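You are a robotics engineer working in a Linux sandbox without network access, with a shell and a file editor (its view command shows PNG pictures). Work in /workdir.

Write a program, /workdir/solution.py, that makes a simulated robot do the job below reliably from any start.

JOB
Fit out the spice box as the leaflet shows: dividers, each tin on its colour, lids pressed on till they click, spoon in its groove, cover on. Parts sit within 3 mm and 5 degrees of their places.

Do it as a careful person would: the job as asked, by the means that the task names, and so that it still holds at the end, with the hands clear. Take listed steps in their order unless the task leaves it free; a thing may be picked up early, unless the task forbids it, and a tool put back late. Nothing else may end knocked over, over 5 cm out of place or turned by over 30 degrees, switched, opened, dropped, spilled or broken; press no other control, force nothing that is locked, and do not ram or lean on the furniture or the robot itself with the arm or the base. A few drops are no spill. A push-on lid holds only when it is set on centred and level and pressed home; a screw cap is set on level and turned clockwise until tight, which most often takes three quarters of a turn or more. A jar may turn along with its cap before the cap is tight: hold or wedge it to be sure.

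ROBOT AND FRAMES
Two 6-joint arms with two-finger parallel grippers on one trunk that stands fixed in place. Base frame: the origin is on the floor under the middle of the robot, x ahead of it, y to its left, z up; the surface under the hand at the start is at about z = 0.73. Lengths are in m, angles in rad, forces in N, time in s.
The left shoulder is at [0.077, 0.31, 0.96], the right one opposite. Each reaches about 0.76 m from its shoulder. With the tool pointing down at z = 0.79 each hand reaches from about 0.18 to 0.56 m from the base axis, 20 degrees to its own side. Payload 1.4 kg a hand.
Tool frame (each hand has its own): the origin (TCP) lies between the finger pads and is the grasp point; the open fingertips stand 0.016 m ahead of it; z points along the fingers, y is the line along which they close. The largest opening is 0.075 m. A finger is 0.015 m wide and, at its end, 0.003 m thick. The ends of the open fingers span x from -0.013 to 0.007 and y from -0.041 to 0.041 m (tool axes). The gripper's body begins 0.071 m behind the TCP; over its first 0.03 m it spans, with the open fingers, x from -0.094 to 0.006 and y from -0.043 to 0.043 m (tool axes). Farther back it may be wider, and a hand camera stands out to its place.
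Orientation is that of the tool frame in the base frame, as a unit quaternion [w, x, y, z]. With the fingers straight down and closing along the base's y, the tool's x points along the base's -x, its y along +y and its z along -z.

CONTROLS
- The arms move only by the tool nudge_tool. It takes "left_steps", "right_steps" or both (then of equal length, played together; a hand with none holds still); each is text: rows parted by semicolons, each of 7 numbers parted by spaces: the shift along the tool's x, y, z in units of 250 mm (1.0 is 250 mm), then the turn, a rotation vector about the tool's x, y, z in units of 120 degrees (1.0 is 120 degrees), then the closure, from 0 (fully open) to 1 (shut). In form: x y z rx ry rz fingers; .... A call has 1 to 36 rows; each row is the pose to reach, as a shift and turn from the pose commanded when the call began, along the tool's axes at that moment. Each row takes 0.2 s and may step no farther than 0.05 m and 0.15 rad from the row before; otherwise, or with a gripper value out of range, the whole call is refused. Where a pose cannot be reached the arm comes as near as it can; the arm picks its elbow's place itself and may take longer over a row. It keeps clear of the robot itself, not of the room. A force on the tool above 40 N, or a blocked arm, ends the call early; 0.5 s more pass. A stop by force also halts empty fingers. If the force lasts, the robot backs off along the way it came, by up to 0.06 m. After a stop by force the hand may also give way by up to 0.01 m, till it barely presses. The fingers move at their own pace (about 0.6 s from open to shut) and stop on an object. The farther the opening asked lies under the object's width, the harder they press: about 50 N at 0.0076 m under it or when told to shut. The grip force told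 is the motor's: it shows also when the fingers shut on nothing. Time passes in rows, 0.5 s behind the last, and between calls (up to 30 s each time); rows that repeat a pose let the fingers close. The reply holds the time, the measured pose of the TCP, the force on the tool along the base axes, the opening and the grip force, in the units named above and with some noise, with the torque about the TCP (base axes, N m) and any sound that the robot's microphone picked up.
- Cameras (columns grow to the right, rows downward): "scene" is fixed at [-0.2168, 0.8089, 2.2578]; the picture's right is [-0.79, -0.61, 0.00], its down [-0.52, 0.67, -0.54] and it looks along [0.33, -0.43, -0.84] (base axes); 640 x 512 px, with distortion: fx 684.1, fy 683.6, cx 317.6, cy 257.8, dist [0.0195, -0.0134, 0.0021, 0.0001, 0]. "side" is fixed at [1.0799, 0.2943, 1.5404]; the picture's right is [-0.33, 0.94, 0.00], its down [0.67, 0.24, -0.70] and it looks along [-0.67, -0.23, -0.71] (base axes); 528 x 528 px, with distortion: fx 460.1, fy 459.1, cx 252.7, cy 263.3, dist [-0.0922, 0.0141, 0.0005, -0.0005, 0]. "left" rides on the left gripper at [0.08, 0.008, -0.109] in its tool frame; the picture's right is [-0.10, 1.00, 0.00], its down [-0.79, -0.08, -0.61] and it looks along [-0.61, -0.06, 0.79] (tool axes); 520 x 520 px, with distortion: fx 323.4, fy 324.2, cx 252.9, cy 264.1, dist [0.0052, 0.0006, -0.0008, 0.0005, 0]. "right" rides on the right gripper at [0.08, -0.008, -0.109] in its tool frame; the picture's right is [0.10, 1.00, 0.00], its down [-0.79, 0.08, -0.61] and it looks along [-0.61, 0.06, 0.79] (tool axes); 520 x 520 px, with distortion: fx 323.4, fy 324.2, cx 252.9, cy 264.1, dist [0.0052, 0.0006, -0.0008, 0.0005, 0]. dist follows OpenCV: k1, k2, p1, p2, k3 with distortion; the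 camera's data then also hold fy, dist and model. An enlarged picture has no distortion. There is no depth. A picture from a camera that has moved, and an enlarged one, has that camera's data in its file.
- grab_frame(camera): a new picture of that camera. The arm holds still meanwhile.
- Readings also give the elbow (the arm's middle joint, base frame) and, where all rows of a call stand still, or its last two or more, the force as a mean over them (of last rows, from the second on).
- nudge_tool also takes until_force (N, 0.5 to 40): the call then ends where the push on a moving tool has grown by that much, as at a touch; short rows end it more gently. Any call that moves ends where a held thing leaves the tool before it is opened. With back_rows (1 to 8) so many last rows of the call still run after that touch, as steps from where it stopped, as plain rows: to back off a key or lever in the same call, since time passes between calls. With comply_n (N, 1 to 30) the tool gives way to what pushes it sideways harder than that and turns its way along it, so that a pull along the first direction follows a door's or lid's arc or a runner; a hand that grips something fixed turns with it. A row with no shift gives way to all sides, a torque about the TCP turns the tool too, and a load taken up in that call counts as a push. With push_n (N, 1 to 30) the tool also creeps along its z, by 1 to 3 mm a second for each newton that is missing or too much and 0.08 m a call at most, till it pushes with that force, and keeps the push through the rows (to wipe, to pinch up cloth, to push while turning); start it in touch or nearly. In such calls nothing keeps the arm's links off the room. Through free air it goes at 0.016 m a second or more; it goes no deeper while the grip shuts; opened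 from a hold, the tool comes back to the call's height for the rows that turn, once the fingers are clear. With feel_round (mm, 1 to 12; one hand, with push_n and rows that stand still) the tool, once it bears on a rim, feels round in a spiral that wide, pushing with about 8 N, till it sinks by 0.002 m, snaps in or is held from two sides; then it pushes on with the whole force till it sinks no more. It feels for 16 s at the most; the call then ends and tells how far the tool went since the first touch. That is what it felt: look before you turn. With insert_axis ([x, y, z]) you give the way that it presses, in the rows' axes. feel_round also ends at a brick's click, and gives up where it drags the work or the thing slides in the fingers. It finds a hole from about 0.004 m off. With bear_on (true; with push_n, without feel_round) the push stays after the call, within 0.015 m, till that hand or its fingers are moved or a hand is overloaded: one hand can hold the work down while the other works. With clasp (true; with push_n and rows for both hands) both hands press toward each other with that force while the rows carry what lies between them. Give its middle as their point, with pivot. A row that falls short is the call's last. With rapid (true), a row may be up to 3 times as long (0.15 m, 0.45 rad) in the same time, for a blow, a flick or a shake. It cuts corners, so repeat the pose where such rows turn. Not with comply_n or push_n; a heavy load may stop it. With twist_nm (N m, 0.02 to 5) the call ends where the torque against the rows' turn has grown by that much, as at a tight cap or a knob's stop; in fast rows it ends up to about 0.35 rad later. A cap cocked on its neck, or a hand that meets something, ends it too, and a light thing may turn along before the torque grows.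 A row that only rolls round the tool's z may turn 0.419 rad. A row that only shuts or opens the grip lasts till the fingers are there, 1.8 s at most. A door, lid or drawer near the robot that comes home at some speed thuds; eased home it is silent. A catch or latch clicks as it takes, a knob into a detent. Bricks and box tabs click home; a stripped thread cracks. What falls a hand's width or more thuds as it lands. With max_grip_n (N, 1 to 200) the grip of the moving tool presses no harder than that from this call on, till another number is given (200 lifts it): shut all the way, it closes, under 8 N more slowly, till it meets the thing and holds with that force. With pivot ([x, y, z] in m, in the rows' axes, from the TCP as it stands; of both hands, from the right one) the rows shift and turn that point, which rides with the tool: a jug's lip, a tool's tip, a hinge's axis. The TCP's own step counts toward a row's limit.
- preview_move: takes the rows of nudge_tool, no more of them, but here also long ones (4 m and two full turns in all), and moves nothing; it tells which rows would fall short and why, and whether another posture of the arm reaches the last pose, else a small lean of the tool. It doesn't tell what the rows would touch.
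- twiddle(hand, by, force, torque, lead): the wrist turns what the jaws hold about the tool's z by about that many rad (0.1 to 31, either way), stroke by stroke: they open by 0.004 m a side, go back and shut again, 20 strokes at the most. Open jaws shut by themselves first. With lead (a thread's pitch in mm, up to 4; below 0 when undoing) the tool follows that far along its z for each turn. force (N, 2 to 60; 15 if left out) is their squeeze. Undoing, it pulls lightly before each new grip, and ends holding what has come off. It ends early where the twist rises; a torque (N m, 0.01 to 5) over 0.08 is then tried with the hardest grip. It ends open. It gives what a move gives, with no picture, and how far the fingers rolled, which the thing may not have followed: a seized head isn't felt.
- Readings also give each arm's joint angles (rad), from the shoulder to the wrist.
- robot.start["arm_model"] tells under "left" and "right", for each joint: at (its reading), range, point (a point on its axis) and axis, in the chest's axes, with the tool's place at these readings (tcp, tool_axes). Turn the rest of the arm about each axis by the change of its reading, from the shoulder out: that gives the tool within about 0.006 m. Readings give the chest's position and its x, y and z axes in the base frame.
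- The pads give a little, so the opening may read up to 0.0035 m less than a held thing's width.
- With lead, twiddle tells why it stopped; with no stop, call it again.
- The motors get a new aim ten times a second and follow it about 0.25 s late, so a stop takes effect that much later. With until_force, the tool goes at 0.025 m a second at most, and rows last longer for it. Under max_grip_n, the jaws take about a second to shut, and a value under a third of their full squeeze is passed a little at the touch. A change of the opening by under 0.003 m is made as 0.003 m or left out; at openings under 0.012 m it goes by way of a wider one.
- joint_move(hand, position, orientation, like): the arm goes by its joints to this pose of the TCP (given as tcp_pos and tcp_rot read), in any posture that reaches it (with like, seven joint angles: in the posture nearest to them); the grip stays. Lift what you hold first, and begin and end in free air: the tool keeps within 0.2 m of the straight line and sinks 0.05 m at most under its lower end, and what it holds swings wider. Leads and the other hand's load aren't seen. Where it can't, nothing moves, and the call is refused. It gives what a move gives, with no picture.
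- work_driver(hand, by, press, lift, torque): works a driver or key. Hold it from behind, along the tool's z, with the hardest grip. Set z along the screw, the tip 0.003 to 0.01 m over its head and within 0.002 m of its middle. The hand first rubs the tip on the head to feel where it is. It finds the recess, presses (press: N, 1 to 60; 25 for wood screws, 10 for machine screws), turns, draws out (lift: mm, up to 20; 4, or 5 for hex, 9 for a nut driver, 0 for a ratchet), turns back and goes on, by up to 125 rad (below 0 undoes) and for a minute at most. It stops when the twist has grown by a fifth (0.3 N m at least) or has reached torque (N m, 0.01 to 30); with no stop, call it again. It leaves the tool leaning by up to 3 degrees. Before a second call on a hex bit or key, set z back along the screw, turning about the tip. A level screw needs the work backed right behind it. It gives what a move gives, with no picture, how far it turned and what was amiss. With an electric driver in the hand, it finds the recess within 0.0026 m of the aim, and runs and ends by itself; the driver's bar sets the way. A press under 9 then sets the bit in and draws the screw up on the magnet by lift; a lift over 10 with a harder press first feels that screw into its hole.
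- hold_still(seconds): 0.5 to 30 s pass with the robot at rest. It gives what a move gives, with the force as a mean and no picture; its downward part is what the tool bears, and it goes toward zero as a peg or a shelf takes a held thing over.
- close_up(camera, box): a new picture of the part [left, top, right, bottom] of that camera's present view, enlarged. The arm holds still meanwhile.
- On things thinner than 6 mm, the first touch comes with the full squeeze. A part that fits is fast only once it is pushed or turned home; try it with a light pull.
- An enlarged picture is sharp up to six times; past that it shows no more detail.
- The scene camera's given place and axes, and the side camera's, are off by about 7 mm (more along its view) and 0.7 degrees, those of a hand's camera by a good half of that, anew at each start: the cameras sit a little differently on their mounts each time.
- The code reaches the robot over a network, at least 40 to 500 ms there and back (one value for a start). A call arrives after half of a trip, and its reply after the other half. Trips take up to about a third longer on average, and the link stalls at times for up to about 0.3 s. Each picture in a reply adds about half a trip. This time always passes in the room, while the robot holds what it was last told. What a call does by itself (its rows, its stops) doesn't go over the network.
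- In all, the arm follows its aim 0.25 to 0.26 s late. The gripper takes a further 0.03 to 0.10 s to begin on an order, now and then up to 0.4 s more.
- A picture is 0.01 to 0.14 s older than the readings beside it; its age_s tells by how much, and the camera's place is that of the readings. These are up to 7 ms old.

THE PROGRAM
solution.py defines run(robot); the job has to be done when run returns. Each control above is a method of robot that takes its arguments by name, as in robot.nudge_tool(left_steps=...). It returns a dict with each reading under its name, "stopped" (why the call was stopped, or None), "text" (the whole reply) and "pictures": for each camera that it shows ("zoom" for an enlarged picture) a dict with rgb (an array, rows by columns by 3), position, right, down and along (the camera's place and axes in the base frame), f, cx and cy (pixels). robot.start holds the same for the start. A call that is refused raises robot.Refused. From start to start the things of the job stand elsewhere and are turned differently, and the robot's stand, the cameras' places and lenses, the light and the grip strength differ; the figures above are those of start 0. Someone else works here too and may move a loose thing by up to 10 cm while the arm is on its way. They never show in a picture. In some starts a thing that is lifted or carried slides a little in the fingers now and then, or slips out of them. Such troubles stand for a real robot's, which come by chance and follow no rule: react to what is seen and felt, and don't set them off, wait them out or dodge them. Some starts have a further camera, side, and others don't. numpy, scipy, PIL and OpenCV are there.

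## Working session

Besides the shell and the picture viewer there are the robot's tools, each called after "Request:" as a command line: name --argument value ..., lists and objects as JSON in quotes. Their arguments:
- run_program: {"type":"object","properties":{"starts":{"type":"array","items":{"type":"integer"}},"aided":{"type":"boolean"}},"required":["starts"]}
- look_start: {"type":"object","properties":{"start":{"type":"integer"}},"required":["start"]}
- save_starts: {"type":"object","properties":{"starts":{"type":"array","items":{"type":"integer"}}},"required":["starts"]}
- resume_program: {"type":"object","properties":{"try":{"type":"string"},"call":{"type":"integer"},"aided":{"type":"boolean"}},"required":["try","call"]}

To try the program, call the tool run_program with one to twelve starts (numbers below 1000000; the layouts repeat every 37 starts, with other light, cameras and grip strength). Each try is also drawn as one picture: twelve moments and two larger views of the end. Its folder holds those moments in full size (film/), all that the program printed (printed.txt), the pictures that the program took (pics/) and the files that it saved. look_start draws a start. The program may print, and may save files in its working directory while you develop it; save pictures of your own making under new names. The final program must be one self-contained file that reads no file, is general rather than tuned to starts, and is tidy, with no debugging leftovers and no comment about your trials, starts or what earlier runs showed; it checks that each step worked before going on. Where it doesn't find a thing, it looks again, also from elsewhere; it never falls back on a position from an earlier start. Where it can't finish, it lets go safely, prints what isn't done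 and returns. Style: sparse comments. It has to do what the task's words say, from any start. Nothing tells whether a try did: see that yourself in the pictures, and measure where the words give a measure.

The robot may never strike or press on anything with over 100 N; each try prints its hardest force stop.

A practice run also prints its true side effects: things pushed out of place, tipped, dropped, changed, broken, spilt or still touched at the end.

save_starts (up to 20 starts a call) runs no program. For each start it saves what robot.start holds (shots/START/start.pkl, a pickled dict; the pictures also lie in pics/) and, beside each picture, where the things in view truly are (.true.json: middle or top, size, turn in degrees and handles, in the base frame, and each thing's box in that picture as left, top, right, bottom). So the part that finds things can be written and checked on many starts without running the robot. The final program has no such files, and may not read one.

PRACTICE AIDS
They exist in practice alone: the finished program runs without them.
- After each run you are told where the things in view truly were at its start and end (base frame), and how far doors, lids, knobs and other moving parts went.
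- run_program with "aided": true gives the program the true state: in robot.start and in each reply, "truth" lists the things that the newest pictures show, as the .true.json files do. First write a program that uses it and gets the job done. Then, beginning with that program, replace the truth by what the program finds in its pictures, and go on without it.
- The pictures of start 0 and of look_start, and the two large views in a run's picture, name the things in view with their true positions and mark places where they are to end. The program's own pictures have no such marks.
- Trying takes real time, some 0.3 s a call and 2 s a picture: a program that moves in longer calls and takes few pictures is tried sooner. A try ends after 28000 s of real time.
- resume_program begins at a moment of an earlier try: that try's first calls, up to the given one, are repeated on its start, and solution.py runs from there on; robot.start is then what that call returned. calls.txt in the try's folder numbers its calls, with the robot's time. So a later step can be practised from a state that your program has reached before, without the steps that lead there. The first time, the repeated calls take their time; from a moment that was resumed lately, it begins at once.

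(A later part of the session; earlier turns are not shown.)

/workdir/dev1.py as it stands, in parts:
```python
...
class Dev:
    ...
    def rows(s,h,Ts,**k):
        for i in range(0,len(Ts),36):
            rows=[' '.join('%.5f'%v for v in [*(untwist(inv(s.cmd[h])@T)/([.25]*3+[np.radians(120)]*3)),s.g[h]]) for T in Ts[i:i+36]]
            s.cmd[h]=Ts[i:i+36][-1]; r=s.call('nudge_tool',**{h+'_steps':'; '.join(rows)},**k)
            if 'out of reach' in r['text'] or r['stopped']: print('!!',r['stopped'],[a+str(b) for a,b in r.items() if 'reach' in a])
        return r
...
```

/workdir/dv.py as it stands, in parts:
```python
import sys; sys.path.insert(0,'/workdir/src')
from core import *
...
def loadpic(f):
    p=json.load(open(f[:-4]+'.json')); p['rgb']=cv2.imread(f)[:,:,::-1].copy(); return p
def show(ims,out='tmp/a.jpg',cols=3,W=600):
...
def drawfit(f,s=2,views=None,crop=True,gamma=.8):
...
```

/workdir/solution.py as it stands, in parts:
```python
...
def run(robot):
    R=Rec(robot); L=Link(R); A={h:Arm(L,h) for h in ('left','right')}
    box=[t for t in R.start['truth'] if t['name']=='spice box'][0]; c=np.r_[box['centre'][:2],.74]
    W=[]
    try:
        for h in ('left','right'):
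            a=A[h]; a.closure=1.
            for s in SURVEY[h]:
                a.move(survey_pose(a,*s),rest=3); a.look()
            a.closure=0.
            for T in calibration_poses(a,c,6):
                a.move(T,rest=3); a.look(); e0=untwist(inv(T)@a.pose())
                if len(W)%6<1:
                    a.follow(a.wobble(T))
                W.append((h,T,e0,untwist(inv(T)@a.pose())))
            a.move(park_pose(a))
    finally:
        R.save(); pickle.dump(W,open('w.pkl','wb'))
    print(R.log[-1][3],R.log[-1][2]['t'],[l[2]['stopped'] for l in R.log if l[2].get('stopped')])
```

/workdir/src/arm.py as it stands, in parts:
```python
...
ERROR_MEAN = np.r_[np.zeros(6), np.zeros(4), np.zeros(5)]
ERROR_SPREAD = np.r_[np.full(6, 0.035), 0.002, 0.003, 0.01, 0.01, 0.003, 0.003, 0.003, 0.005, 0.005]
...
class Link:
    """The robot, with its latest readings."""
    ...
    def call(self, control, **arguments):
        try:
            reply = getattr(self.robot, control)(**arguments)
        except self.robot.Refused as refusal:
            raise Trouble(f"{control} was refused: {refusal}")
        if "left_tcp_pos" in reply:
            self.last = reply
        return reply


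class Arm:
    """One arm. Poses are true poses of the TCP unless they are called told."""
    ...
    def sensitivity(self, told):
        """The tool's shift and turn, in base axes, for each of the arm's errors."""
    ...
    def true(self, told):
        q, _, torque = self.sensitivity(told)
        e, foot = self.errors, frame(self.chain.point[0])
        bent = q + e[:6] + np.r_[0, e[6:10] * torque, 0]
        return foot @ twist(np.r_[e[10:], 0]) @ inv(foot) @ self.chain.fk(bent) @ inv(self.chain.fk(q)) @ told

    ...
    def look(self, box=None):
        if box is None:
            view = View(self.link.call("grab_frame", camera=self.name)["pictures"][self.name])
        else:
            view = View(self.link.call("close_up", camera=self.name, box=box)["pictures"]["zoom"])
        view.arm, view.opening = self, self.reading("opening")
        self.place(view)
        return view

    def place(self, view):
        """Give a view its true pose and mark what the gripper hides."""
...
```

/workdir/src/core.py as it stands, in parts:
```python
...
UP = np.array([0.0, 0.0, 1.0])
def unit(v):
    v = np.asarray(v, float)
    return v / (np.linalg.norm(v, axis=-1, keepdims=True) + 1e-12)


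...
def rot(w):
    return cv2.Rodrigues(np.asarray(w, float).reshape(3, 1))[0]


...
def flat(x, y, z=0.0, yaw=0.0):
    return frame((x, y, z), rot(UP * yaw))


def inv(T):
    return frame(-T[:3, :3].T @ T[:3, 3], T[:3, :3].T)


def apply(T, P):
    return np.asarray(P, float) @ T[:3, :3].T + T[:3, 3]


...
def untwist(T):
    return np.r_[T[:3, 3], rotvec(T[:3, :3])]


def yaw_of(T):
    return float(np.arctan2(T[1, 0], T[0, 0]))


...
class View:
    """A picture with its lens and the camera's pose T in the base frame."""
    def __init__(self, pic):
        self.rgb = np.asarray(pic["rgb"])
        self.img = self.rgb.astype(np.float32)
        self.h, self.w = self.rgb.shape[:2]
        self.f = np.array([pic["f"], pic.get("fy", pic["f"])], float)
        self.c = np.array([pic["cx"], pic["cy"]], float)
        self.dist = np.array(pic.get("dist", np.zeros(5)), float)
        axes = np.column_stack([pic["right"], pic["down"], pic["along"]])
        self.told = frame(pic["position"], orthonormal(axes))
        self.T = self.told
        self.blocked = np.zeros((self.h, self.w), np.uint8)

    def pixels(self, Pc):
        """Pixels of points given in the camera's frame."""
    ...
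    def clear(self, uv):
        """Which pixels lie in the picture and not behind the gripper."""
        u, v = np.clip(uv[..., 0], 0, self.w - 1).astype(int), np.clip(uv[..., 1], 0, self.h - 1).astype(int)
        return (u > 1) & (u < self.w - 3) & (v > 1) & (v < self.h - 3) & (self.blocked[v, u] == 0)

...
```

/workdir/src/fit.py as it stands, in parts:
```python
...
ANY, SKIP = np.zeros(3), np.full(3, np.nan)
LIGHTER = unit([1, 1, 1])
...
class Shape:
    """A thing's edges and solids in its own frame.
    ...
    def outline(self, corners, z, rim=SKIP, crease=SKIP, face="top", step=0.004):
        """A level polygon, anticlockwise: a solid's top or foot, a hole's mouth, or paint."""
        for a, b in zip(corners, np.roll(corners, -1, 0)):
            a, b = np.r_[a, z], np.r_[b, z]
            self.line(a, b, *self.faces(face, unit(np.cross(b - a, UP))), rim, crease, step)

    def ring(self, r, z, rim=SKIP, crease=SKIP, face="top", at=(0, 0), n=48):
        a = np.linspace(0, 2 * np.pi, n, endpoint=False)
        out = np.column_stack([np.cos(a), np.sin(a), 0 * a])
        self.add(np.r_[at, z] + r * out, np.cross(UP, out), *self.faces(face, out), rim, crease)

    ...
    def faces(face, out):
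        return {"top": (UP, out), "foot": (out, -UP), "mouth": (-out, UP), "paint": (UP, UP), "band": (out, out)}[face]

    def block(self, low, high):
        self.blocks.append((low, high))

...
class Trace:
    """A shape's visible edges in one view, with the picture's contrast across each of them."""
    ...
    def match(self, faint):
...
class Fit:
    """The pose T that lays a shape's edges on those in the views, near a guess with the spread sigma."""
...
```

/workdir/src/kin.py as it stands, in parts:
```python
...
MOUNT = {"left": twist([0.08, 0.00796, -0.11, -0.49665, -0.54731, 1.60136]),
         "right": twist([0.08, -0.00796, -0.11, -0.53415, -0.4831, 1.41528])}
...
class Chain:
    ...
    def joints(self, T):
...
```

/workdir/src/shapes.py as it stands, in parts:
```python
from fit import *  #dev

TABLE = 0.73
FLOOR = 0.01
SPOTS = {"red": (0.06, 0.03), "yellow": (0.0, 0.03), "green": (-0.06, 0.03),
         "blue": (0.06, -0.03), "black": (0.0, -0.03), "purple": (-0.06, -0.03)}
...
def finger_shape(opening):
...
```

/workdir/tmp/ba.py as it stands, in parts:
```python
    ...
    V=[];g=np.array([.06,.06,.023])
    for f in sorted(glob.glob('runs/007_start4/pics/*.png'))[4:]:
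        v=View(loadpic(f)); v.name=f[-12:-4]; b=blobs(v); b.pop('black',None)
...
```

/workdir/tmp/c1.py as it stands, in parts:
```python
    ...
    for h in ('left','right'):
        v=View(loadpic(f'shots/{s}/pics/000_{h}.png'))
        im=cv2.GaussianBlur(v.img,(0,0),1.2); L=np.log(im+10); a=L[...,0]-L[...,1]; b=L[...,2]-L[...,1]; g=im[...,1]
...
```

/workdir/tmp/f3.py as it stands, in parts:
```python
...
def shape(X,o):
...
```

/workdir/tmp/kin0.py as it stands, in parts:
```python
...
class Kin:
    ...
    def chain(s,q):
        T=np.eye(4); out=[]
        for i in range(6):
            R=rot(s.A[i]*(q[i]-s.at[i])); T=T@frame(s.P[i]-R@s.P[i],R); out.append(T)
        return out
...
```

```bash
cd /workdir; cat >> src/shapes.py <<'E'


def oblong(x0, x1, y0, y1):
    return np.array([[x0, y0], [x1, y0], [x1, y1], [x0, y1]])


def contrast(inside, outside):
    """The direction of the change in log colour from one material to another."""
    a, b, light = np.subtract(MATERIALS[outside][:3], MATERIALS[inside][:3])
    return unit([light + a, light, light + b])


def box_shape():
    """The box, from the middle of its six spots on its floor."""
    s = Shape()
    for colour, at in SPOTS.items():
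        s.ring(0.0228, 0, crease=contrast(colour, "table"), face="paint", at=at, n=28)
    well, outside = oblong(-0.0875, 0.0875, -0.0575, 0.0575), oblong(-0.0995, 0.0995, -0.106, 0.0695)
    s.outline(well, 0, crease=-LIGHTER, face="paint")
    s.outline(well, 0.028, rim=LIGHTER, face="mouth")
    s.outline(outside, 0.02, rim=LIGHTER)
    s.outline(outside, -FLOOR, rim=LIGHTER, face="foot")
    s.outline(oblong(-0.0935, 0.0935, -0.1, 0.0635), 0.028, rim=LIGHTER)
    for x0, x1, y0, y1, z in [(-93.5, -87.5, -100, 63.5, 28), (87.5, 93.5, -100, 63.5, 28),
                              (-93.5, 93.5, 57.5, 63.5, 28), (-93.5, 93.5, -64, -57.5, 28),
                              (-93.5, 93.5, -100, -94, 28), (-99.5, -93.5, -106, 69.5, 20),
                              (93.5, 99.5, -106, 69.5, 20), (-99.5, 99.5, 63.5, 69.5, 20),
                              (-99.5, 99.5, -106, -94, 20), (-99.5, 99.5, -106, 69.5, 0)]:
        s.block(np.array([x0, y0, -10]) / 1000, np.array([x1, y1, z]) / 1000)
    return s
E
cat > src/tones.py <<'E'
from core import *  #dev

# Log colour of each material: red less green, blue less green, green less the table's; then their spreads.
MATERIALS = {
    "table": (0.16, -0.29, 0.0, 0.06, 0.09, 0.6),
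    "red": (1.2, -0.1, -1.0, 0.35, 0.2, 0.6),
    "yellow": (0.12, -1.2, 0.1, 0.1, 0.4, 0.6),
    "green": (-0.9, -0.6, -0.3, 0.4, 0.25, 0.6),
    "blue": (-0.7, 0.6, -0.6, 0.4, 0.25, 0.6),
    "purple": (0.5, 0.8, -0.9, 0.25, 0.3, 0.6),
    "black": (-0.03, 0.07, -1.0, 0.12, 0.12, 0.5),
    "felt": (0.95, 0.25, -1.2, 0.3, 0.15, 0.6),
    "brown": (0.45, -0.12, -0.9, 0.2, 0.14, 0.6),
}


def tones(view):
    """Log colours with the camera's cast and exposure taken out, judged by the table's wood."""
    logs = np.log(cv2.GaussianBlur(view.img, (0, 0), 0.7) + 10)
    out = np.dstack([logs[..., 0] - logs[..., 1], logs[..., 2] - logs[..., 1], logs[..., 1]])
    some = out[::4, ::4][(view.blocked[::4, ::4] == 0) & (view.img[::4, ::4].max(2) < 250)]
    some, wood = some[some[:, 2] > np.log(70)], np.array([0.16, -0.29, np.log(140)])
    found = wood
    for radius in (0.2, 0.12, 0.1):
        near = some[np.linalg.norm(some[:, :2] - found[:2], axis=1) < radius]
        found = np.median(near, 0) if len(near) > 150 else found
    return (out - found + [*wood[:2], 0]).astype(np.float32)


def likeness(view, material):
    if view.maps is None:
        view.maps = {"tones": tones(view)}
    if material not in view.maps:
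        m = np.array(MATERIALS[material], np.float32)
        d = np.sum(((view.maps["tones"] - m[:3]) / m[3:]) ** 2, 2)
        view.maps[material] = 1 / (1 + (d / 2) ** 3)
    return view.maps[material]
E
sed -i 's/^from fit import \*  #dev/from fit import *  #dev\nfrom tones import *  #dev/' src/shapes.py
sed -i 's/        self.blocked = np.zeros((self.h, self.w), np.uint8)/        self.blocked = np.zeros((self.h, self.w), np.uint8)\n        self.maps = None/' src/core.py
cat > src/find.py <<'E'
from shapes import *  #dev

AREA = (0.12, 0.86, -0.52, 0.62)


def patch(x0, x1, y0, y1, step):
    xs, ys = (np.linspace(a, b, int((b - a) / step + 1.5)) for a, b in ((x0, x1), (y0, y1)))
    return np.stack(np.meshgrid(xs, ys), -1).reshape(-1, 2)


def disc(r1, step, r0=0.0):
    P = patch(-r1, r1, -r1, r1, step)
    return P[(np.hypot(*P.T) <= r1 * 1.01) & (np.hypot(*P.T) >= r0)]


class Plan:
    """Views laid onto level planes and averaged, where patterns of materials can be sought."""

    def __init__(self, views, area=AREA, cell=0.004, border=0.13):
        self.views, self.cell, self.border = views, cell, int(border / cell) + 1
        xs, ys = (np.arange(a - self.border * cell, b + self.border * cell, cell) for a, b in (area[:2], area[2:]))
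        self.xy = np.stack(np.meshgrid(xs, ys, indexing="ij"), -1)
        self.planes, self.layers = {}, {}

    def layer(self, material, z):
        if z not in self.planes:
            P = np.dstack([self.xy, np.full(self.xy.shape[:2], TABLE + z)])
            self.planes[z] = []
            for view in self.views:
                X = apply(inv(view.T), P)
                uv = view.pixels(X).astype(np.float32)
                weight = view.clear(uv) * (X[..., 2] > 0.03) * np.clip(0.4 / np.linalg.norm(X, axis=2), 0, 1) ** 2
                self.planes[z].append((view, uv, weight.astype(np.float32)))
        if (material, z) not in self.layers:
            total = sum(w * cv2.remap(likeness(v, material), uv, None, cv2.INTER_LINEAR) for v, uv, w in self.planes[z])
            self.layers[material, z] = (total + 0.015) / (sum(w for _, _, w in self.planes[z]) + 0.05)
        return self.layers[material, z]

    def scores(self, pattern, yaw=0.0):
        b, (n, m) = self.border, self.xy.shape[:2]
        total = np.zeros((n - 2 * b, m - 2 * b), np.float32)
        for material, z, points, weight in pattern:
            layer = self.layer(material, z) * (weight / len(points))
            for i, j in np.rint(points @ rot(UP * yaw)[:2, :2].T / self.cell).astype(int):
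                total += layer[b + i:n - b + i, b + j:m - b + j]
        return total

    def seek(self, pattern, yaws=(0.0,), count=1, apart=0.04):
        """The best places for a pattern, as (score, x, y, yaw)."""
        stack = np.array([self.scores(pattern, yaw) for yaw in yaws])
        best, turn, found = stack.max(0), stack.argmax(0), []
        xy = self.xy[self.border:-self.border, self.border:-self.border]
        for _ in range(count):
            at = np.unravel_index(np.argmax(best), best.shape)
            found.append((float(best[at]), *xy[at], yaws[turn[at]]))
            best[np.linalg.norm(xy - xy[at], axis=2) < apart] = -9
        return found


FRAME = np.vstack([patch(-0.093, 0.093, y, y, 0.015) for y in (-0.1, -0.061, 0.063)]
                  + [patch(x, x, -0.09, 0.055, 0.015) for x in (-0.093, 0.093)])
BOX_PATTERN = ([(colour, FLOOR, disc(0.014, 0.014) + at, 0.1) for colour, at in SPOTS.items()]
               + [("felt", 0.028, patch(-0.05, 0.05, -0.085, -0.073, 0.012), 0.2), ("brown", 0.034, FRAME, 0.2)])
E
cat > off.py <<'E'
"""offline access to recorded runs"""
import sys; sys.path.insert(0,'/workdir')
from dv import *
from arm import *
from find import *
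class Stub:
    Refused=Exception
def load(run):
    log=pickle.load(open(run+'/log.pkl','rb')); r=Stub(); r.start=log[0][2]; L=Link(r); A={h:Arm(L,h) for h in('left','right')}
    fs=sorted(glob.glob(run+'/pics/*.png')); V=[]; last=r.start
    def mk(f,h,n):
        v=View(loadpic(f)); v.arm=A[h]; v.opening=last[h+'_opening']; v.name=f.split('/')[-1][:-4]; v.n=n; v.last=last; A[h].place(v); V.append(v)
    for h in A: mk(run+f'/pics/000_{h}.png',h,0)
    fs=[f for f in fs if '/000_' not in f]; T={}
    for n,(name,k,rep,t) in enumerate(log):
        if 'left_tcp_pos' in rep: last=rep
        if name in('grab_frame','close_up'):
            f=fs.pop(0)
            if k['camera'] in A: mk(f,k['camera'],n)
        for t in rep.get('truth',[]):
            if not any(np.linalg.norm(np.subtract(o['centre'],t['centre']))<.005 for o in T.get(t['name'],[])): T.setdefault(t['name'],[]).append(t)
    return A,V,T,log
def boxT(T):
    b=T['spice box'][0]; return flat(*b['centre'][:2],.74,np.radians(b['yaw']))@flat(0,.01825)
RUNS=sorted(glob.glob('/workdir/runs/01[12]_start*'))
E
cat > tmp/t1.py <<'E'
from off import *
import time
BOX=box_shape()
for run in RUNS:
    A,V,T,log=load(run); B=boxT(T); t=time.time(); out=[]
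    for h in A:
        vs=[v for v in V if v.arm.name==h][:6]
        s=Plan(vs,(.25,.7,-.1,.35),.006).seek(BOX_PATTERN,np.arange(60)*np.pi/30,2)
        e=untwist(inv(B)@flat(*s[0][1:3],.74,s[0][3])); out.append('%.2f %.2f (%.0f %.0f %.0f)'%(s[0][0],s[1][0],e[0]*1e3,e[1]*1e3,e[5]*57.3))
    print(run[-8:],out,len(T['tin lid']),'%.1f'%(time.time()-t))
E
PYTHONPATH=. python tmp/t1.py
```

```text
Traceback (most recent call last):
  File "/workdir/tmp/t1.py", line 1, in <module>
    from off import *
  File "/workdir/off.py", line 3, in <module>
    from dv import *
  File "/workdir/dv.py", line 2, in <module>
    from core import *
  File "/workdir/src/core.py", line 1, in <module>
    import cv2
ModuleNotFoundError: No module named 'cv2'
```

```bash
cd /workdir; echo $PYTHONPATH; cat > py <<'E'
#!/bin/bash
cd /workdir; PYTHONPATH=$PYTHONPATH:/workdir:/workdir/src exec python "$@"
E
chmod +x py; ./py tmp/t1.py
```

```text
  File "/workdir/tmp/t1.py", line 8, in <module>
    s=Plan(vs,(.25,.7,-.1,.35),.006).seek(BOX_PATTERN,np.arange(60)*np.pi/30,2)
  File "/workdir/src/find.py", line 50, in seek
    stack = np.array([self.scores(pattern, yaw) for yaw in yaws])
                      ~~~~~~~~~~~^^^^^^^^^^^^^^
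  File "/workdir/src/find.py", line 45, in scores
    total += layer[b + i:n - b + i, b + j:m - b + j]
ValueError: operands could not be broadcast together with shapes (75,75) (75,0) (75,75) 
```

```bash
cd /workdir; sed -i 's/border=0.13/border=0.145/' src/find.py; ./py tmp/t1.py
```

```text
_start11 ['0.61 0.17 (5 8 4)', '0.48 0.20 (23 1 -2)'] 4 1.7
_start31 ['0.47 0.17 (25 -12 -3)', '0.61 0.22 (-12 -34 -3)'] 4 1.4
2_start0 ['0.50 0.20 (12 18 -5)', '0.59 0.20 (-17 3 -5)'] 4 1.4
2_start1 ['0.66 0.18 (-10 12 3)', '0.46 0.21 (-30 -11 -3)'] 4 1.4
_start12 ['0.64 0.18 (-5 2 -1)', '0.58 0.22 (-23 -50 5)'] 4 1.4
_start13 ['0.55 0.18 (-23 14 2)', '0.38 0.16 (12 39 -4)'] 4 1.4
_start18 ['0.43 0.18 (-27 -10 -5)', '0.49 0.17 (-2 -18 -5)'] 4 1.4
_start20 ['0.43 0.17 (-21 -5 1)', '0.55 0.17 (-16 19 -5)'] 4 1.5
_start21 ['0.50 0.18 (7 6 3)', '0.66 0.19 (-9 2 -3)'] 4 1.3
_start23 ['0.47 0.21 (-18 -23 2)', '0.60 0.18 (11 2 2)'] 4 1.3
2_start3 ['0.45 0.25 (34 25 -0)', '0.59 0.19 (-20 25 -0)'] 4 1.2
2_start8 ['0.58 0.18 (8 8 -2)', '0.31 0.30 (-49 89 -14)'] 4 1.1
```

```bash
cd /workdir; cat > src/calib.py <<'E'
from arm import *  #dev
from find import *  #dev

BOX = box_shape()
LEVEL = [0, 1, 5]


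def find_mount(arm, views):
    """Set where the camera sits on the gripper, from the outline of the open fingers."""
    for view in views:
        view.T, view.blocked[:] = MOUNT[arm.name], 0
        view.blocked[355:] = 1
    fit = Fit(views, finger_shape(views[0].opening), np.eye(4), [0.004] * 3 + [0.004] * 3,
              search=[0.013, 0.009, 0.013, 0, 0, 0])
    if fit.support > 0.5:
        arm.mount = inv(fit.T) @ MOUNT[arm.name]
    for view in views:
        arm.place(view)
    return fit.support


def sight_box(view, area=AREA):
    """The empty box in one view of an arm whose errors may still be unknown."""
    score, x, y, yaw = Plan([view], area, 0.006).seek(BOX_PATTERN, np.arange(60) * np.pi / 30)[0]
    if score < 0.4:
        return None
    fit = Fit([view], BOX, flat(x, y, TABLE + FLOOR, yaw), [0.02] * 3 + [0.05] * 3,
              reach=(0.012, 0.008, 0.005, 0.003, 0.002, 0.0015))
    return fit if fit.support > 0.6 and fit.count > 120 else None


def calibrate(arms, sightings, box):
    """Fit the arms' errors and the box's place so that all sightings agree; returns the box and their misses."""
    n = len(ERROR_SPREAD)
    prior = np.r_[np.tile(ERROR_SPREAD, len(arms)) ** -2, 0, 0, 0]
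    noise = np.diag(np.repeat([0.0006, 0.002], 3) ** 2)
    for _ in range(4):
        H = np.diag(prior)
        pull = -prior * np.concatenate([arm.errors - ERROR_MEAN for arm in arms] + [np.zeros(3)])
        misses = []
        for view, seen, info in sightings:
            arm, told = view.arm, view.told @ inv(MOUNT[view.arm.name])
            tool = arm.true(told)
            miss = untwist(inv(box) @ tool @ arm.mount @ seen)
            S = arm.sensitivity(told)[1]
            S[:3] += np.cross(S[3:].T, box[:3, 3] - tool[:3, 3]).T
            J = np.hstack([np.kron(np.eye(2), box[:3, :3].T) @ S * (a is arm) for a in arms] + [-np.eye(6)[:, LEVEL]])
            W = np.linalg.inv(np.linalg.inv(info) + noise)
            W /= max(1, miss @ W @ miss / 25) ** 0.5
            H += J.T @ W @ J
            pull -= J.T @ W @ miss
            misses.append(miss)
        step = np.linalg.solve(H, pull)
        for i, arm in enumerate(arms):
            arm.errors += step[i * n:(i + 1) * n]
        box = box @ flat(step[-3], step[-2], 0, step[-1])
    return box, np.array(misses)
E
cat >> off.py <<'E'
from calib import *
def calib_run(run,verbose=False):
    A,V,T,log=load(run); S=[]; fits=[]
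    for h,a in A.items():
        vs=[v for v in V if v.arm is a]
        sup=find_mount(a,[v for v in vs if v.opening>.07][:7])
        for v in vs: a.place(v)
        for v in vs[:12]:
            f=sight_box(v,(.25,.7,-.1,.35))
            if f: S.append((v,inv(v.T)@f.T,f.info)); fits.append(f)
            if verbose: print(v.name,f and (round(f.support,2),f.count))
    B=fits[0].T; B,m=calibrate(list(A.values()),S,flat(*B[:2,3],.74,yaw_of(B)))
    for v in V: v.arm.place(v)
    return A,V,T,log,B,m,S
E
cat > tmp/t2.py <<'E'
from off import *
np.set_printoptions(precision=2)
U=np.array([1e3]*3+[57.3]*3); E=[]
for run in RUNS:
    A,V,T,log,B,m,S=calib_run(run)
    print(run[-8:],[sum(s[0].arm is a for s in S) for a in A.values()],'rms',m.std(0)*U,'max',np.abs(m).max(0)*U,'box',(untwist(inv(boxT(T))@B)*U)[[0,1,5]])
    for a in A.values(): E.append(a.errors*np.r_[[57.3]*10,1e3,1e3,1e3,57.3,57.3])
    pickle.dump(({h:(a.errors,a.mount) for h,a in A.items()},B,[(s[0].name,s[1],s[2]) for s in S]),open(run+'/cal.pkl','wb'))
E=np.array(E); print(E[:8]); print(E.mean(0)); print(E.std(0))
E
time ./py tmp/t2.py
```

```text
_start11 [8, 4] rms [3.33 3.73 3.69 0.79 0.57 0.45] max [8.07 8.69 8.24 2.02 1.66 1.23] box [-9.63 -1.61  1.8 ]
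_start31 [8, 2] rms [0.96 3.53 1.24 1.8  0.41 0.53] max [ 1.74 11.03  2.63  5.51  0.98  1.61] box [-5.13 14.23 -3.09]
2_start0 [9, 8] rms [2.11 2.12 2.46 0.6  0.41 0.43] max [4.54 4.72 5.75 1.4  1.1  1.46] box [-0.9  -8.7   0.22]
2_start1 [7, 6] rms [0.73 0.94 1.61 0.52 0.4  0.18] max [1.45 2.28 4.3  1.59 0.88 0.43] box [ 7.15 -5.14  0.62]
_start12 [12, 3] rms [0.7  1.1  1.52 0.26 0.29 0.12] max [1.9  2.89 3.88 0.54 0.6  0.34] box [11.47  7.56 -1.11]
_start13 [8, 5] rms [3.44 2.02 3.04 0.63 0.81 0.61] max [9.91 4.96 9.18 1.7  2.39 1.97] box [  8.98 -23.69   3.38]
_start18 [9, 10] rms [2.74 2.11 2.61 0.46 0.93 1.05] max [8.53 5.45 8.57 1.28 3.15 4.22] box [12.1 -5.7 -1. ]
_start20 [10, 6] rms [1.73 2.65 2.8  0.97 0.67 0.5 ] max [4.81 9.1  9.52 3.18 1.61 1.22] box [17.07  7.01 -1.23]
_start21 [12, 10] rms [0.91 1.24 1.55 0.44 0.51 0.3 ] max [1.93 4.42 4.3  1.51 2.11 1.18] box [-1.27  0.63  0.09]
_start23 [10, 10] rms [2.07 1.71 2.36 0.55 0.31 0.24] max [5.08 5.36 6.72 1.27 0.77 0.53] box [8.77 4.74 1.22]
2_start3 [6, 8] rms [1.82 1.78 2.1  0.49 0.32 0.19] max [4.99 3.42 4.81 0.95 0.83 0.43] box [ -5.18 -16.17   0.78]
2_start8 [9, 3] rms [2.45 2.11 2.17 0.38 0.24 0.21] max [7.11 5.34 5.61 0.75 0.49 0.48] box [10.62 -5.5  -1.81]
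[[-1.33 -2.16  4.17 -2.48  0.17 -1.36  0.12  0.13  0.84  0.98  0.28 -1.57 13.67  0.22 -0.26]
 [ 1.44 -1.26 -0.16 -1.93  0.88 -3.28  0.09  0.05  0.82  0.56 -0.28  1.57  0.83 -0.44 -0.  ]
 [ 2.81 -0.42  0.3  -3.46  0.2  -1.44  0.07 -0.04  0.83  0.22 -0.81  3.13  1.07  0.26 -0.52]
 [-2.34 -2.09  2.18  1.41 -0.24 -1.04 -0.06  0.13  0.48  0.02  0.81 -3.13 -1.09  0.06  0.02]
 [-0.49 -0.21 -1.41  2.8  -0.14  1.63  0.08  0.18  0.99  0.78 -0.28  1.   -4.48  0.2  -0.6 ]
 [ 0.35 -0.75 -0.31  0.73  0.19 -0.15  0.09  0.25  0.1   1.07  0.28 -1.    3.37 -0.14 -0.34]
 [-0.19  1.37 -0.48  1.39  0.43 -2.53  0.02  0.17  0.43  0.66 -0.37  1.05  2.32  0.13 -1.44]
 [-0.46 -0.03 -0.65  1.36 -2.99 -2.55  0.09  0.17  0.51 -0.06  0.37 -1.05  0.02 -0.94 -1.13]]
[ 0.11 -0.17 -0.52  0.61  0.29 -0.83  0.05  0.13  0.65  0.44 -0.    0.    0.06 -0.12 -0.45]
[1.55 1.62 1.57 2.13 1.3  1.96 0.07 0.11 0.43 0.51 0.52 1.72 4.46 0.33 0.39]
real	0m58.451s
user	0m57.554s
sys	0m1.047s
```

```bash
cd /workdir; cat > tmp/t3.py <<'E'
from off import *
np.set_printoptions(precision=2)
U=np.array([1e3]*3+[57.3]*3)
run='runs/012_start0'
A,V,T,log,B,m,S=calib_run(run)
ims=[]
for (v,C,info),e in zip(S,m):
    f=Fit([v],BOX,v.T@C,[.02]*3+[.05]*3,reach=(.002,.0015)); print(v.name,e*U,'%.2f'%f.support,f.count,f.spread*U,v.arm.chain.joints(v.tool)); ims+=drawfit(f,2)
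show(ims[:12],cols=4,W=430)
E
./py tmp/t3.py
```

```text
000_left [ 3.22  4.31 -3.86  0.38 -0.23 -0.28] 0.92 211 [1.31 1.67 1.71 0.35 0.32 0.21] [-0.53  0.08  1.71  1.4   1.57 -0.48]
002_left [ 1.33  3.12 -2.51  0.57 -0.05  0.15] 0.91 264 [0.5  0.77 0.9  0.27 0.25 0.17] [-0.3   0.2   1.63  1.17  1.54 -0.17]
004_left [ 0.49  0.3  -0.69 -0.23 -0.07 -0.28] 0.92 368 [0.43 0.68 0.79 0.24 0.19 0.15] [-0.27  0.24  1.62  1.44  1.59 -0.14]
009_left [ 0.09 -0.7   0.96 -0.49 -0.17 -0.21] 0.72 371 [0.11 0.28 0.33 0.17 0.21 0.11] [0.4  0.19 1.66 1.05 1.6  0.12]
012_left [ 1.29  0.38  0.36 -0.55 -0.04  0.16] 0.80 309 [0.15 0.8  0.8  0.25 0.25 0.17] [0.89 0.22 1.62 1.24 1.59 0.13]
014_left [-0.63 -0.77  0.82  0.02  0.4   0.19] 0.76 406 [0.09 0.06 0.2  0.17 0.17 0.06] [ 0.66  0.66  1.47  0.9   1.89 -1.15]
018_left [-0.18 -0.77  0.73  0.16 -0.08  0.13] 0.86 404 [0.11 0.08 0.19 0.13 0.11 0.06] [ 0.3   0.81  1.1   1.11  1.4  -0.61]
021_left [-0.75  4.43 -5.    1.4  -1.1  -1.46] 0.71 356 [0.19 0.47 0.51 0.17 0.17 0.15] [ 0.5   0.02  2.11  0.53  1.71 -0.5 ]
023_left [-0.52 -0.89 -0.88  0.23 -0.2   0.04] 0.90 418 [0.17 0.15 0.29 0.15 0.15 0.09] [-0.06  0.76  1.    1.37  1.09  0.  ]
000_right [-4.02  2.02 -5.75  0.04  0.67  0.51] 0.75 195 [1.26 0.87 1.46 0.39 0.35 0.21] [0.5  0.18 1.57 1.41 1.57 0.48]
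040_right [-4.54  4.72 -3.73  1.01  0.8   0.57] 0.70 241 [0.91 0.98 1.15 0.31 0.28 0.21] [0.82 0.2  1.64 1.08 1.72 0.48]
043_right [-4.36  3.57 -5.03  0.58 -0.33 -0.18] 0.84 216 [0.79 0.77 1.01 0.33 0.41 0.26] [0.81 0.19 1.64 1.08 1.59 0.01]
045_right [ 1.07  0.01  0.79 -0.26  0.19 -0.13] 0.64 350 [0.29 0.09 0.26 0.27 0.15 0.09] [ 0.66  0.49  1.5   0.67  1.34 -1.34]
049_right [ 2.12 -0.13  1.56 -0.53 -0.31 -0.1 ] 0.76 360 [0.15 0.09 0.36 0.24 0.19 0.08] [ 0.99  0.86  1.02  0.91  1.84 -1.34]
054_right [ 0.4  -0.15 -1.29  0.16  0.23  0.17] 0.81 327 [0.18 0.28 0.36 0.19 0.13 0.12] [ 1.    0.95  0.83  0.97  1.99 -0.1 ]
057_right [-0.78  2.11 -2.27  1.23  0.07  0.03] 0.62 339 [0.13 0.19 0.4  0.23 0.16 0.09] [0.53 1.05 0.84 0.96 1.28 1.35]
059_right [-0.21 -2.13  2.03 -0.61 -0.04  0.17] 0.74 405 [0.15 0.21 0.43 0.22 0.26 0.13] [0.6  0.83 0.85 1.15 1.38 1.55]
```

View /workdir/tmp/a.jpg

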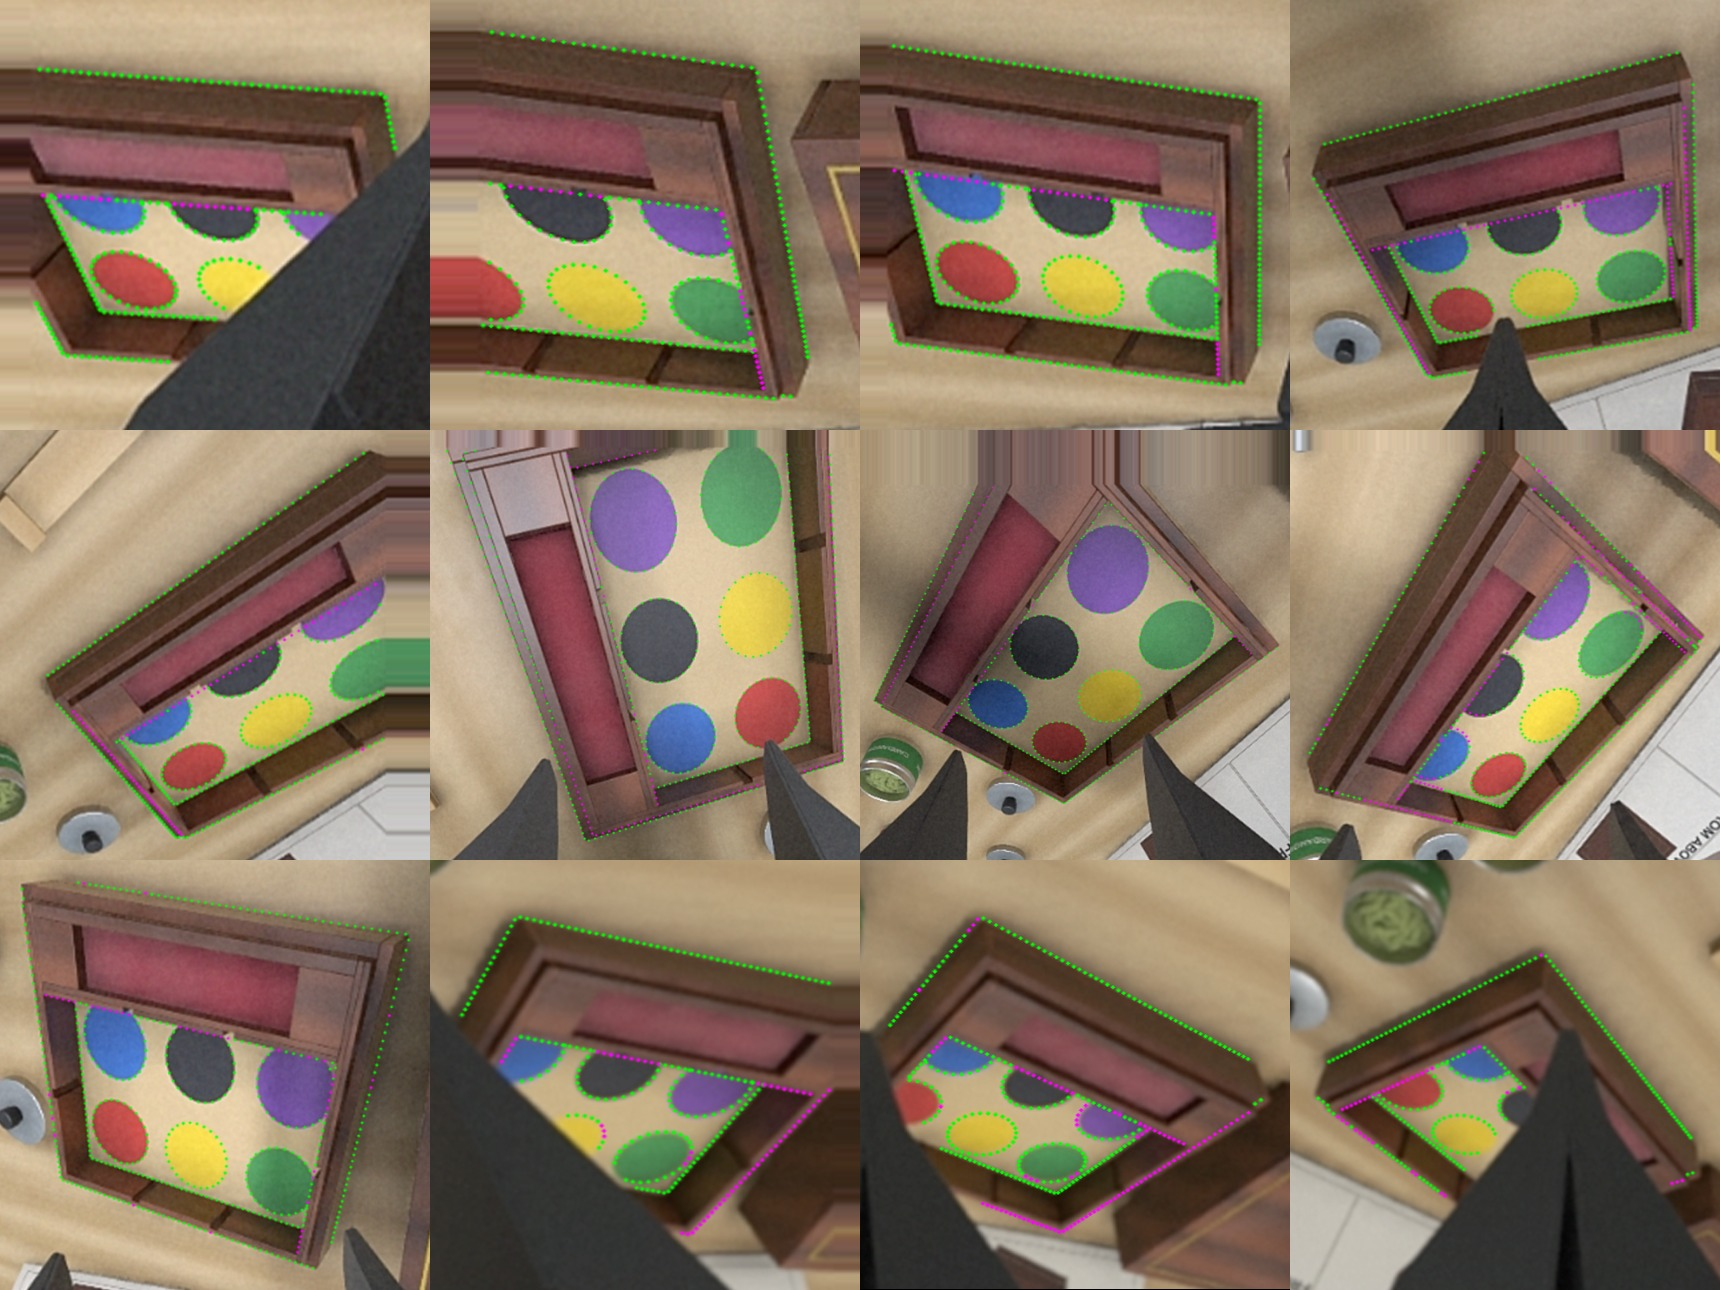

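```bash
cd /workdir; cat > tmp/t4.py <<'E'
from off import *
import copy
np.set_printoptions(precision=2)
SP=copy.deepcopy(BOX); SP.rows=SP.rows[:6*28]
R={}; VV=[]
for run in RUNS:
    A,V,T,log=load(run); cal,B,S=pickle.load(open(run+'/cal.pkl','rb'))
    for h,a in A.items(): a.errors,a.mount=cal[h]
    for v in V: v.arm.place(v)
    for name,C,info in S:
        v=[v for v in V if v.name==name][0]
        if v.opening<.07 or v.n==0: continue
        f=Fit([v],SP,v.T@C,[.02]*3+[.05]*3,reach=(.004,.002,.0015))
        if f.count<115 or f.support<.9: continue
        VV.append((run,name,inv(v.T)@f.T))
        t=Trace(v,BOX,f.T,(),.003); t.match(.08); miss=t.miss(f.T)/t.scale*1e3
        eye=apply(inv(f.T),v.T[:3,3])
        for p,m,ok in zip(t.P,miss,t.found):
            p=np.round(p*1e3,2)
            if not ok: continue
            k=('x',abs(p[0]),p[2]) if abs(p[0]) in(87.5,99.5,93.5) else ('y',p[1],p[2]) if p[1] in(57.5,-57.5,-106,69.5,-100,63.5) else ('s',round(p[0]/60),int(np.sign(p[1])))
            R.setdefault(k,[]).append(m)
print(len(VV)); pickle.dump(VV,open('tmp/vv.pkl','wb'))
for k in sorted(R): print(k,len(R[k]),np.percentile(R[k],[10,25,50,75,90]))
E
./py tmp/t4.py | sed 's/np.float64//g'
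```

```text
92
('s', -1, -1) 2243 [-0.25 -0.17 -0.08 -0.01  0.03]
('s', -1, 1) 2376 [-0.25 -0.18 -0.09 -0.02  0.03]
('s', 0, -1) 2298 [-0.2  -0.13 -0.07 -0.02  0.02]
('s', 0, 1) 2500 [-0.23 -0.21 -0.17 -0.03  0.04]
('s', 1, -1) 2059 [-0.2  -0.15 -0.08 -0.02  0.03]
('s', 1, 1) 2198 [-0.19 -0.12 -0.06 -0.    0.04]
('x', (87.5), (0.0)) 3088 [-0.14  0.06  0.22  0.4   0.65]
('x', (87.5), (28.0)) 799 [-0.79 -0.13  0.17  0.54  0.79]
('x', (93.5), (28.0)) 3595 [-0.68 -0.44 -0.25  0.85  1.83]
('x', (99.5), (-10.0)) 699 [-1.51 -1.16 -0.68  0.64  1.9 ]
('x', (99.5), (20.0)) 2384 [-0.35 -0.22 -0.1   0.04  0.29]
('y', (-106.0), (-10.0)) 698 [-1.45 -1.21 -0.84 -0.57  0.07]
('y', (-106.0), (20.0)) 1715 [-0.22 -0.11  0.05  0.25  0.57]
('y', (-100.0), (28.0)) 1523 [-0.33 -0.22 -0.05  0.66  1.64]
('y', (-57.5), (0.0)) 1489 [-0.31  0.03  0.18  0.3   0.49]
('y', (-57.5), (28.0)) 1540 [-0.92 -0.03  0.33  0.65  0.93]
('y', (57.5), (0.0)) 2948 [0.02 0.12 0.22 0.41 0.63]
('y', (57.5), (28.0)) 495 [-0.23  0.11  0.4   0.6   0.76]
('y', (63.5), (28.0)) 2496 [-0.63 -0.4  -0.26  0.58  1.62]
('y', (69.5), (-10.0)) 257 [-1.66 -1.42 -1.03  0.49  1.54]
('y', (69.5), (20.0)) 1724 [-0.33 -0.23 -0.12  0.02  0.29]
```

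```bash
cd /workdir; python - <<'E'
s=open('src/shapes.py').read()
a=s.index("    well, outside = oblong"); b=s.index("    for x0, x1, y0, y1, z in")
s=s[:a]+"""    s.outline(oblong(-0.0877, 0.0877, -0.0577, 0.0577), 0, crease=-LIGHTER, face="paint")
    s.outline(oblong(-0.0877, 0.0877, -0.0578, 0.0578), 0.028, rim=LIGHTER, crease=LIGHTER, face="mouth")
    s.outline(oblong(-0.062, 0.062, -0.094, -0.064), 0.028, rim=ANY, crease=LIGHTER, face="mouth")
    lip, shoulder = oblong(-0.0932, 0.0932, -0.0998, 0.0632), oblong(-0.0994, 0.0994, -0.106, 0.0694)
    s.outline(lip, 0.028, rim=LIGHTER, face="above slope")
    s.outline(lip, 0.028, crease=-LIGHTER)
    s.outline(shoulder, 0.02, rim=LIGHTER, crease=-LIGHTER, face="below slope")
"""+s[b:]
s=s.replace("s.ring(0.0228,","s.ring(0.0227,")
open('src/shapes.py','w').write(s)
s=open('src/fit.py').read()
s=s.replace("""        return {"top": (UP, out), "foot": (out, -UP), "mouth": (-out, UP), "paint": (UP, UP), "band": (out, out)}[face]""",
"""        slope = 0.8 * out + 0.6 * UP
        return {"top": (UP, out), "foot": (out, -UP), "mouth": (-out, UP), "paint": (UP, UP), "band": (out, out),
                "above slope": (UP, slope), "below slope": (slope, out)}[face]""")
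open('src/fit.py','w').write(s)
E
cat > tmp/t5.py <<'E'
from off import *
np.set_printoptions(precision=2)
R={}; VV=pickle.load(open('tmp/vv.pkl','rb')); cur=None; D=[]
for run,name,C in VV:
    if run!=cur: A,V,T,log=load(run); cur=run
    v=[v for v in V if v.name==name][0]; W=v.T@C
    t=Trace(v,BOX,W,(),.0025); t.match(.06); miss=t.miss(W)/t.scale*1e3
    eye=apply(inv(W),v.T[:3,3])
    for p,m,ok in zip(t.P,miss,t.found):
        side=(eye-p*1)[:2]; p=np.round(p*1e3,2).tolist()
        k=('x',abs(p[0]),p[2],bool(side[0]*p[0]>0)) if abs(p[0]) in(87.7,99.4,93.2,62) else ('y',p[1],p[2],bool(side[1]>0)) if p[1] in(57.7,-57.7,57.8,-57.8,-106,69.4,-99.8,63.2,-94,-64) else ('s',)
        R.setdefault(k,[]).append(m if ok else np.nan)
    f=Fit([v],BOX,W,[.02]*3+[.05]*3,reach=(.003,.002,.0015)); D.append(np.r_[untwist(inv(W)@f.T)*([1e3]*3+[57.3]*3),f.support])
for k in sorted(R): print(k,len(R[k]),'%.2f'%np.isfinite(R[k]).mean(),np.nanpercentile(R[k],[10,25,50,75,90]))
print(np.mean(D,0),np.std(D,0),np.abs(D).max(0))
E
./py tmp/t5.py
```

```text
('s',) 13680 1.00 [-0.19 -0.07  0.01  0.07  0.12]
('x', 62.0, 28.0, False) 810 1.00 [-0.47 -0.33 -0.19 -0.03  0.14]
('x', 62.0, 28.0, True) 530 1.00 [0.1  0.27 0.42 0.58 0.7 ]
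('x', 87.7, 0.0, False) 2309 1.00 [-0.25 -0.06  0.09  0.22  0.28]
('x', 87.7, 28.0, False) 3422 0.93 [-0.62 -0.44 -0.23  0.03  0.75]
('x', 87.7, 28.0, True) 1373 0.61 [-0.88 -0.35 -0.02  0.29  0.71]
('x', 93.2, 28.0, False) 2550 0.91 [-0.43 -0.25 -0.15 -0.05  0.04]
('x', 93.2, 28.0, True) 1605 0.99 [0.17 0.4  0.68 0.83 0.97]
('x', 99.4, 20.0, False) 1940 0.85 [-0.15 -0.06  0.03  0.22  0.73]
('x', 99.4, 20.0, True) 1417 0.78 [-0.88 -0.42  0.19  0.59  0.87]
('y', -106.0, 20.0, False) 1302 0.74 [-0.94 -0.71 -0.04  0.45  0.78]
('y', -106.0, 20.0, True) 1391 0.98 [-0.16 -0.03  0.12  0.31  0.66]
('y', -99.8, 28.0, False) 1516 0.99 [-0.08  0.11  0.46  0.66  0.78]
('y', -99.8, 28.0, True) 857 1.00 [-0.24 -0.16 -0.07  0.03  0.1 ]
('y', -94.0, 28.0, False) 1156 1.00 [0.19 0.37 0.63 0.79 0.89]
('y', -94.0, 28.0, True) 1510 1.00 [-0.35 -0.18  0.04  0.34  0.73]
('y', -64.0, 28.0, False) 1565 1.00 [-0.53 -0.4  -0.19 -0.03  0.09]
('y', -64.0, 28.0, True) 1263 0.97 [-0.18  0.    0.17  0.32  0.54]
('y', -57.8, 28.0, False) 2270 0.69 [-0.7  -0.22  0.09  0.37  1.2 ]
('y', -57.8, 28.0, True) 1680 0.91 [-0.68 -0.46 -0.19  0.09  0.44]
('y', -57.7, 0.0, True) 845 1.00 [-0.17 -0.04  0.06  0.17  0.22]
('y', 57.7, 0.0, False) 2185 1.00 [-0.1  -0.01  0.09  0.21  0.34]
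('y', 57.8, 28.0, False) 3054 0.92 [-0.73 -0.59 -0.38 -0.13  0.48]
('y', 57.8, 28.0, True) 700 0.72 [-0.59 -0.2   0.06  0.2   0.48]
('y', 63.2, 28.0, False) 1611 0.95 [-0.33 -0.23 -0.16 -0.08 -0.  ]
('y', 63.2, 28.0, True) 720 0.98 [0.2  0.39 0.61 0.75 0.85]
('y', 69.4, 20.0, False) 1002 0.98 [-0.15 -0.07  0.04  0.24  0.56]
('y', 69.4, 20.0, True) 648 0.73 [-0.78 -0.36  0.18  0.48  1.23]
[ 0.05 -0.03 -0.04  0.09  0.02 -0.    0.88] [0.28 0.14 0.3  0.15 0.11 0.04 0.04] [1.35 0.39 1.27 0.4  0.24 0.1  0.97]
```

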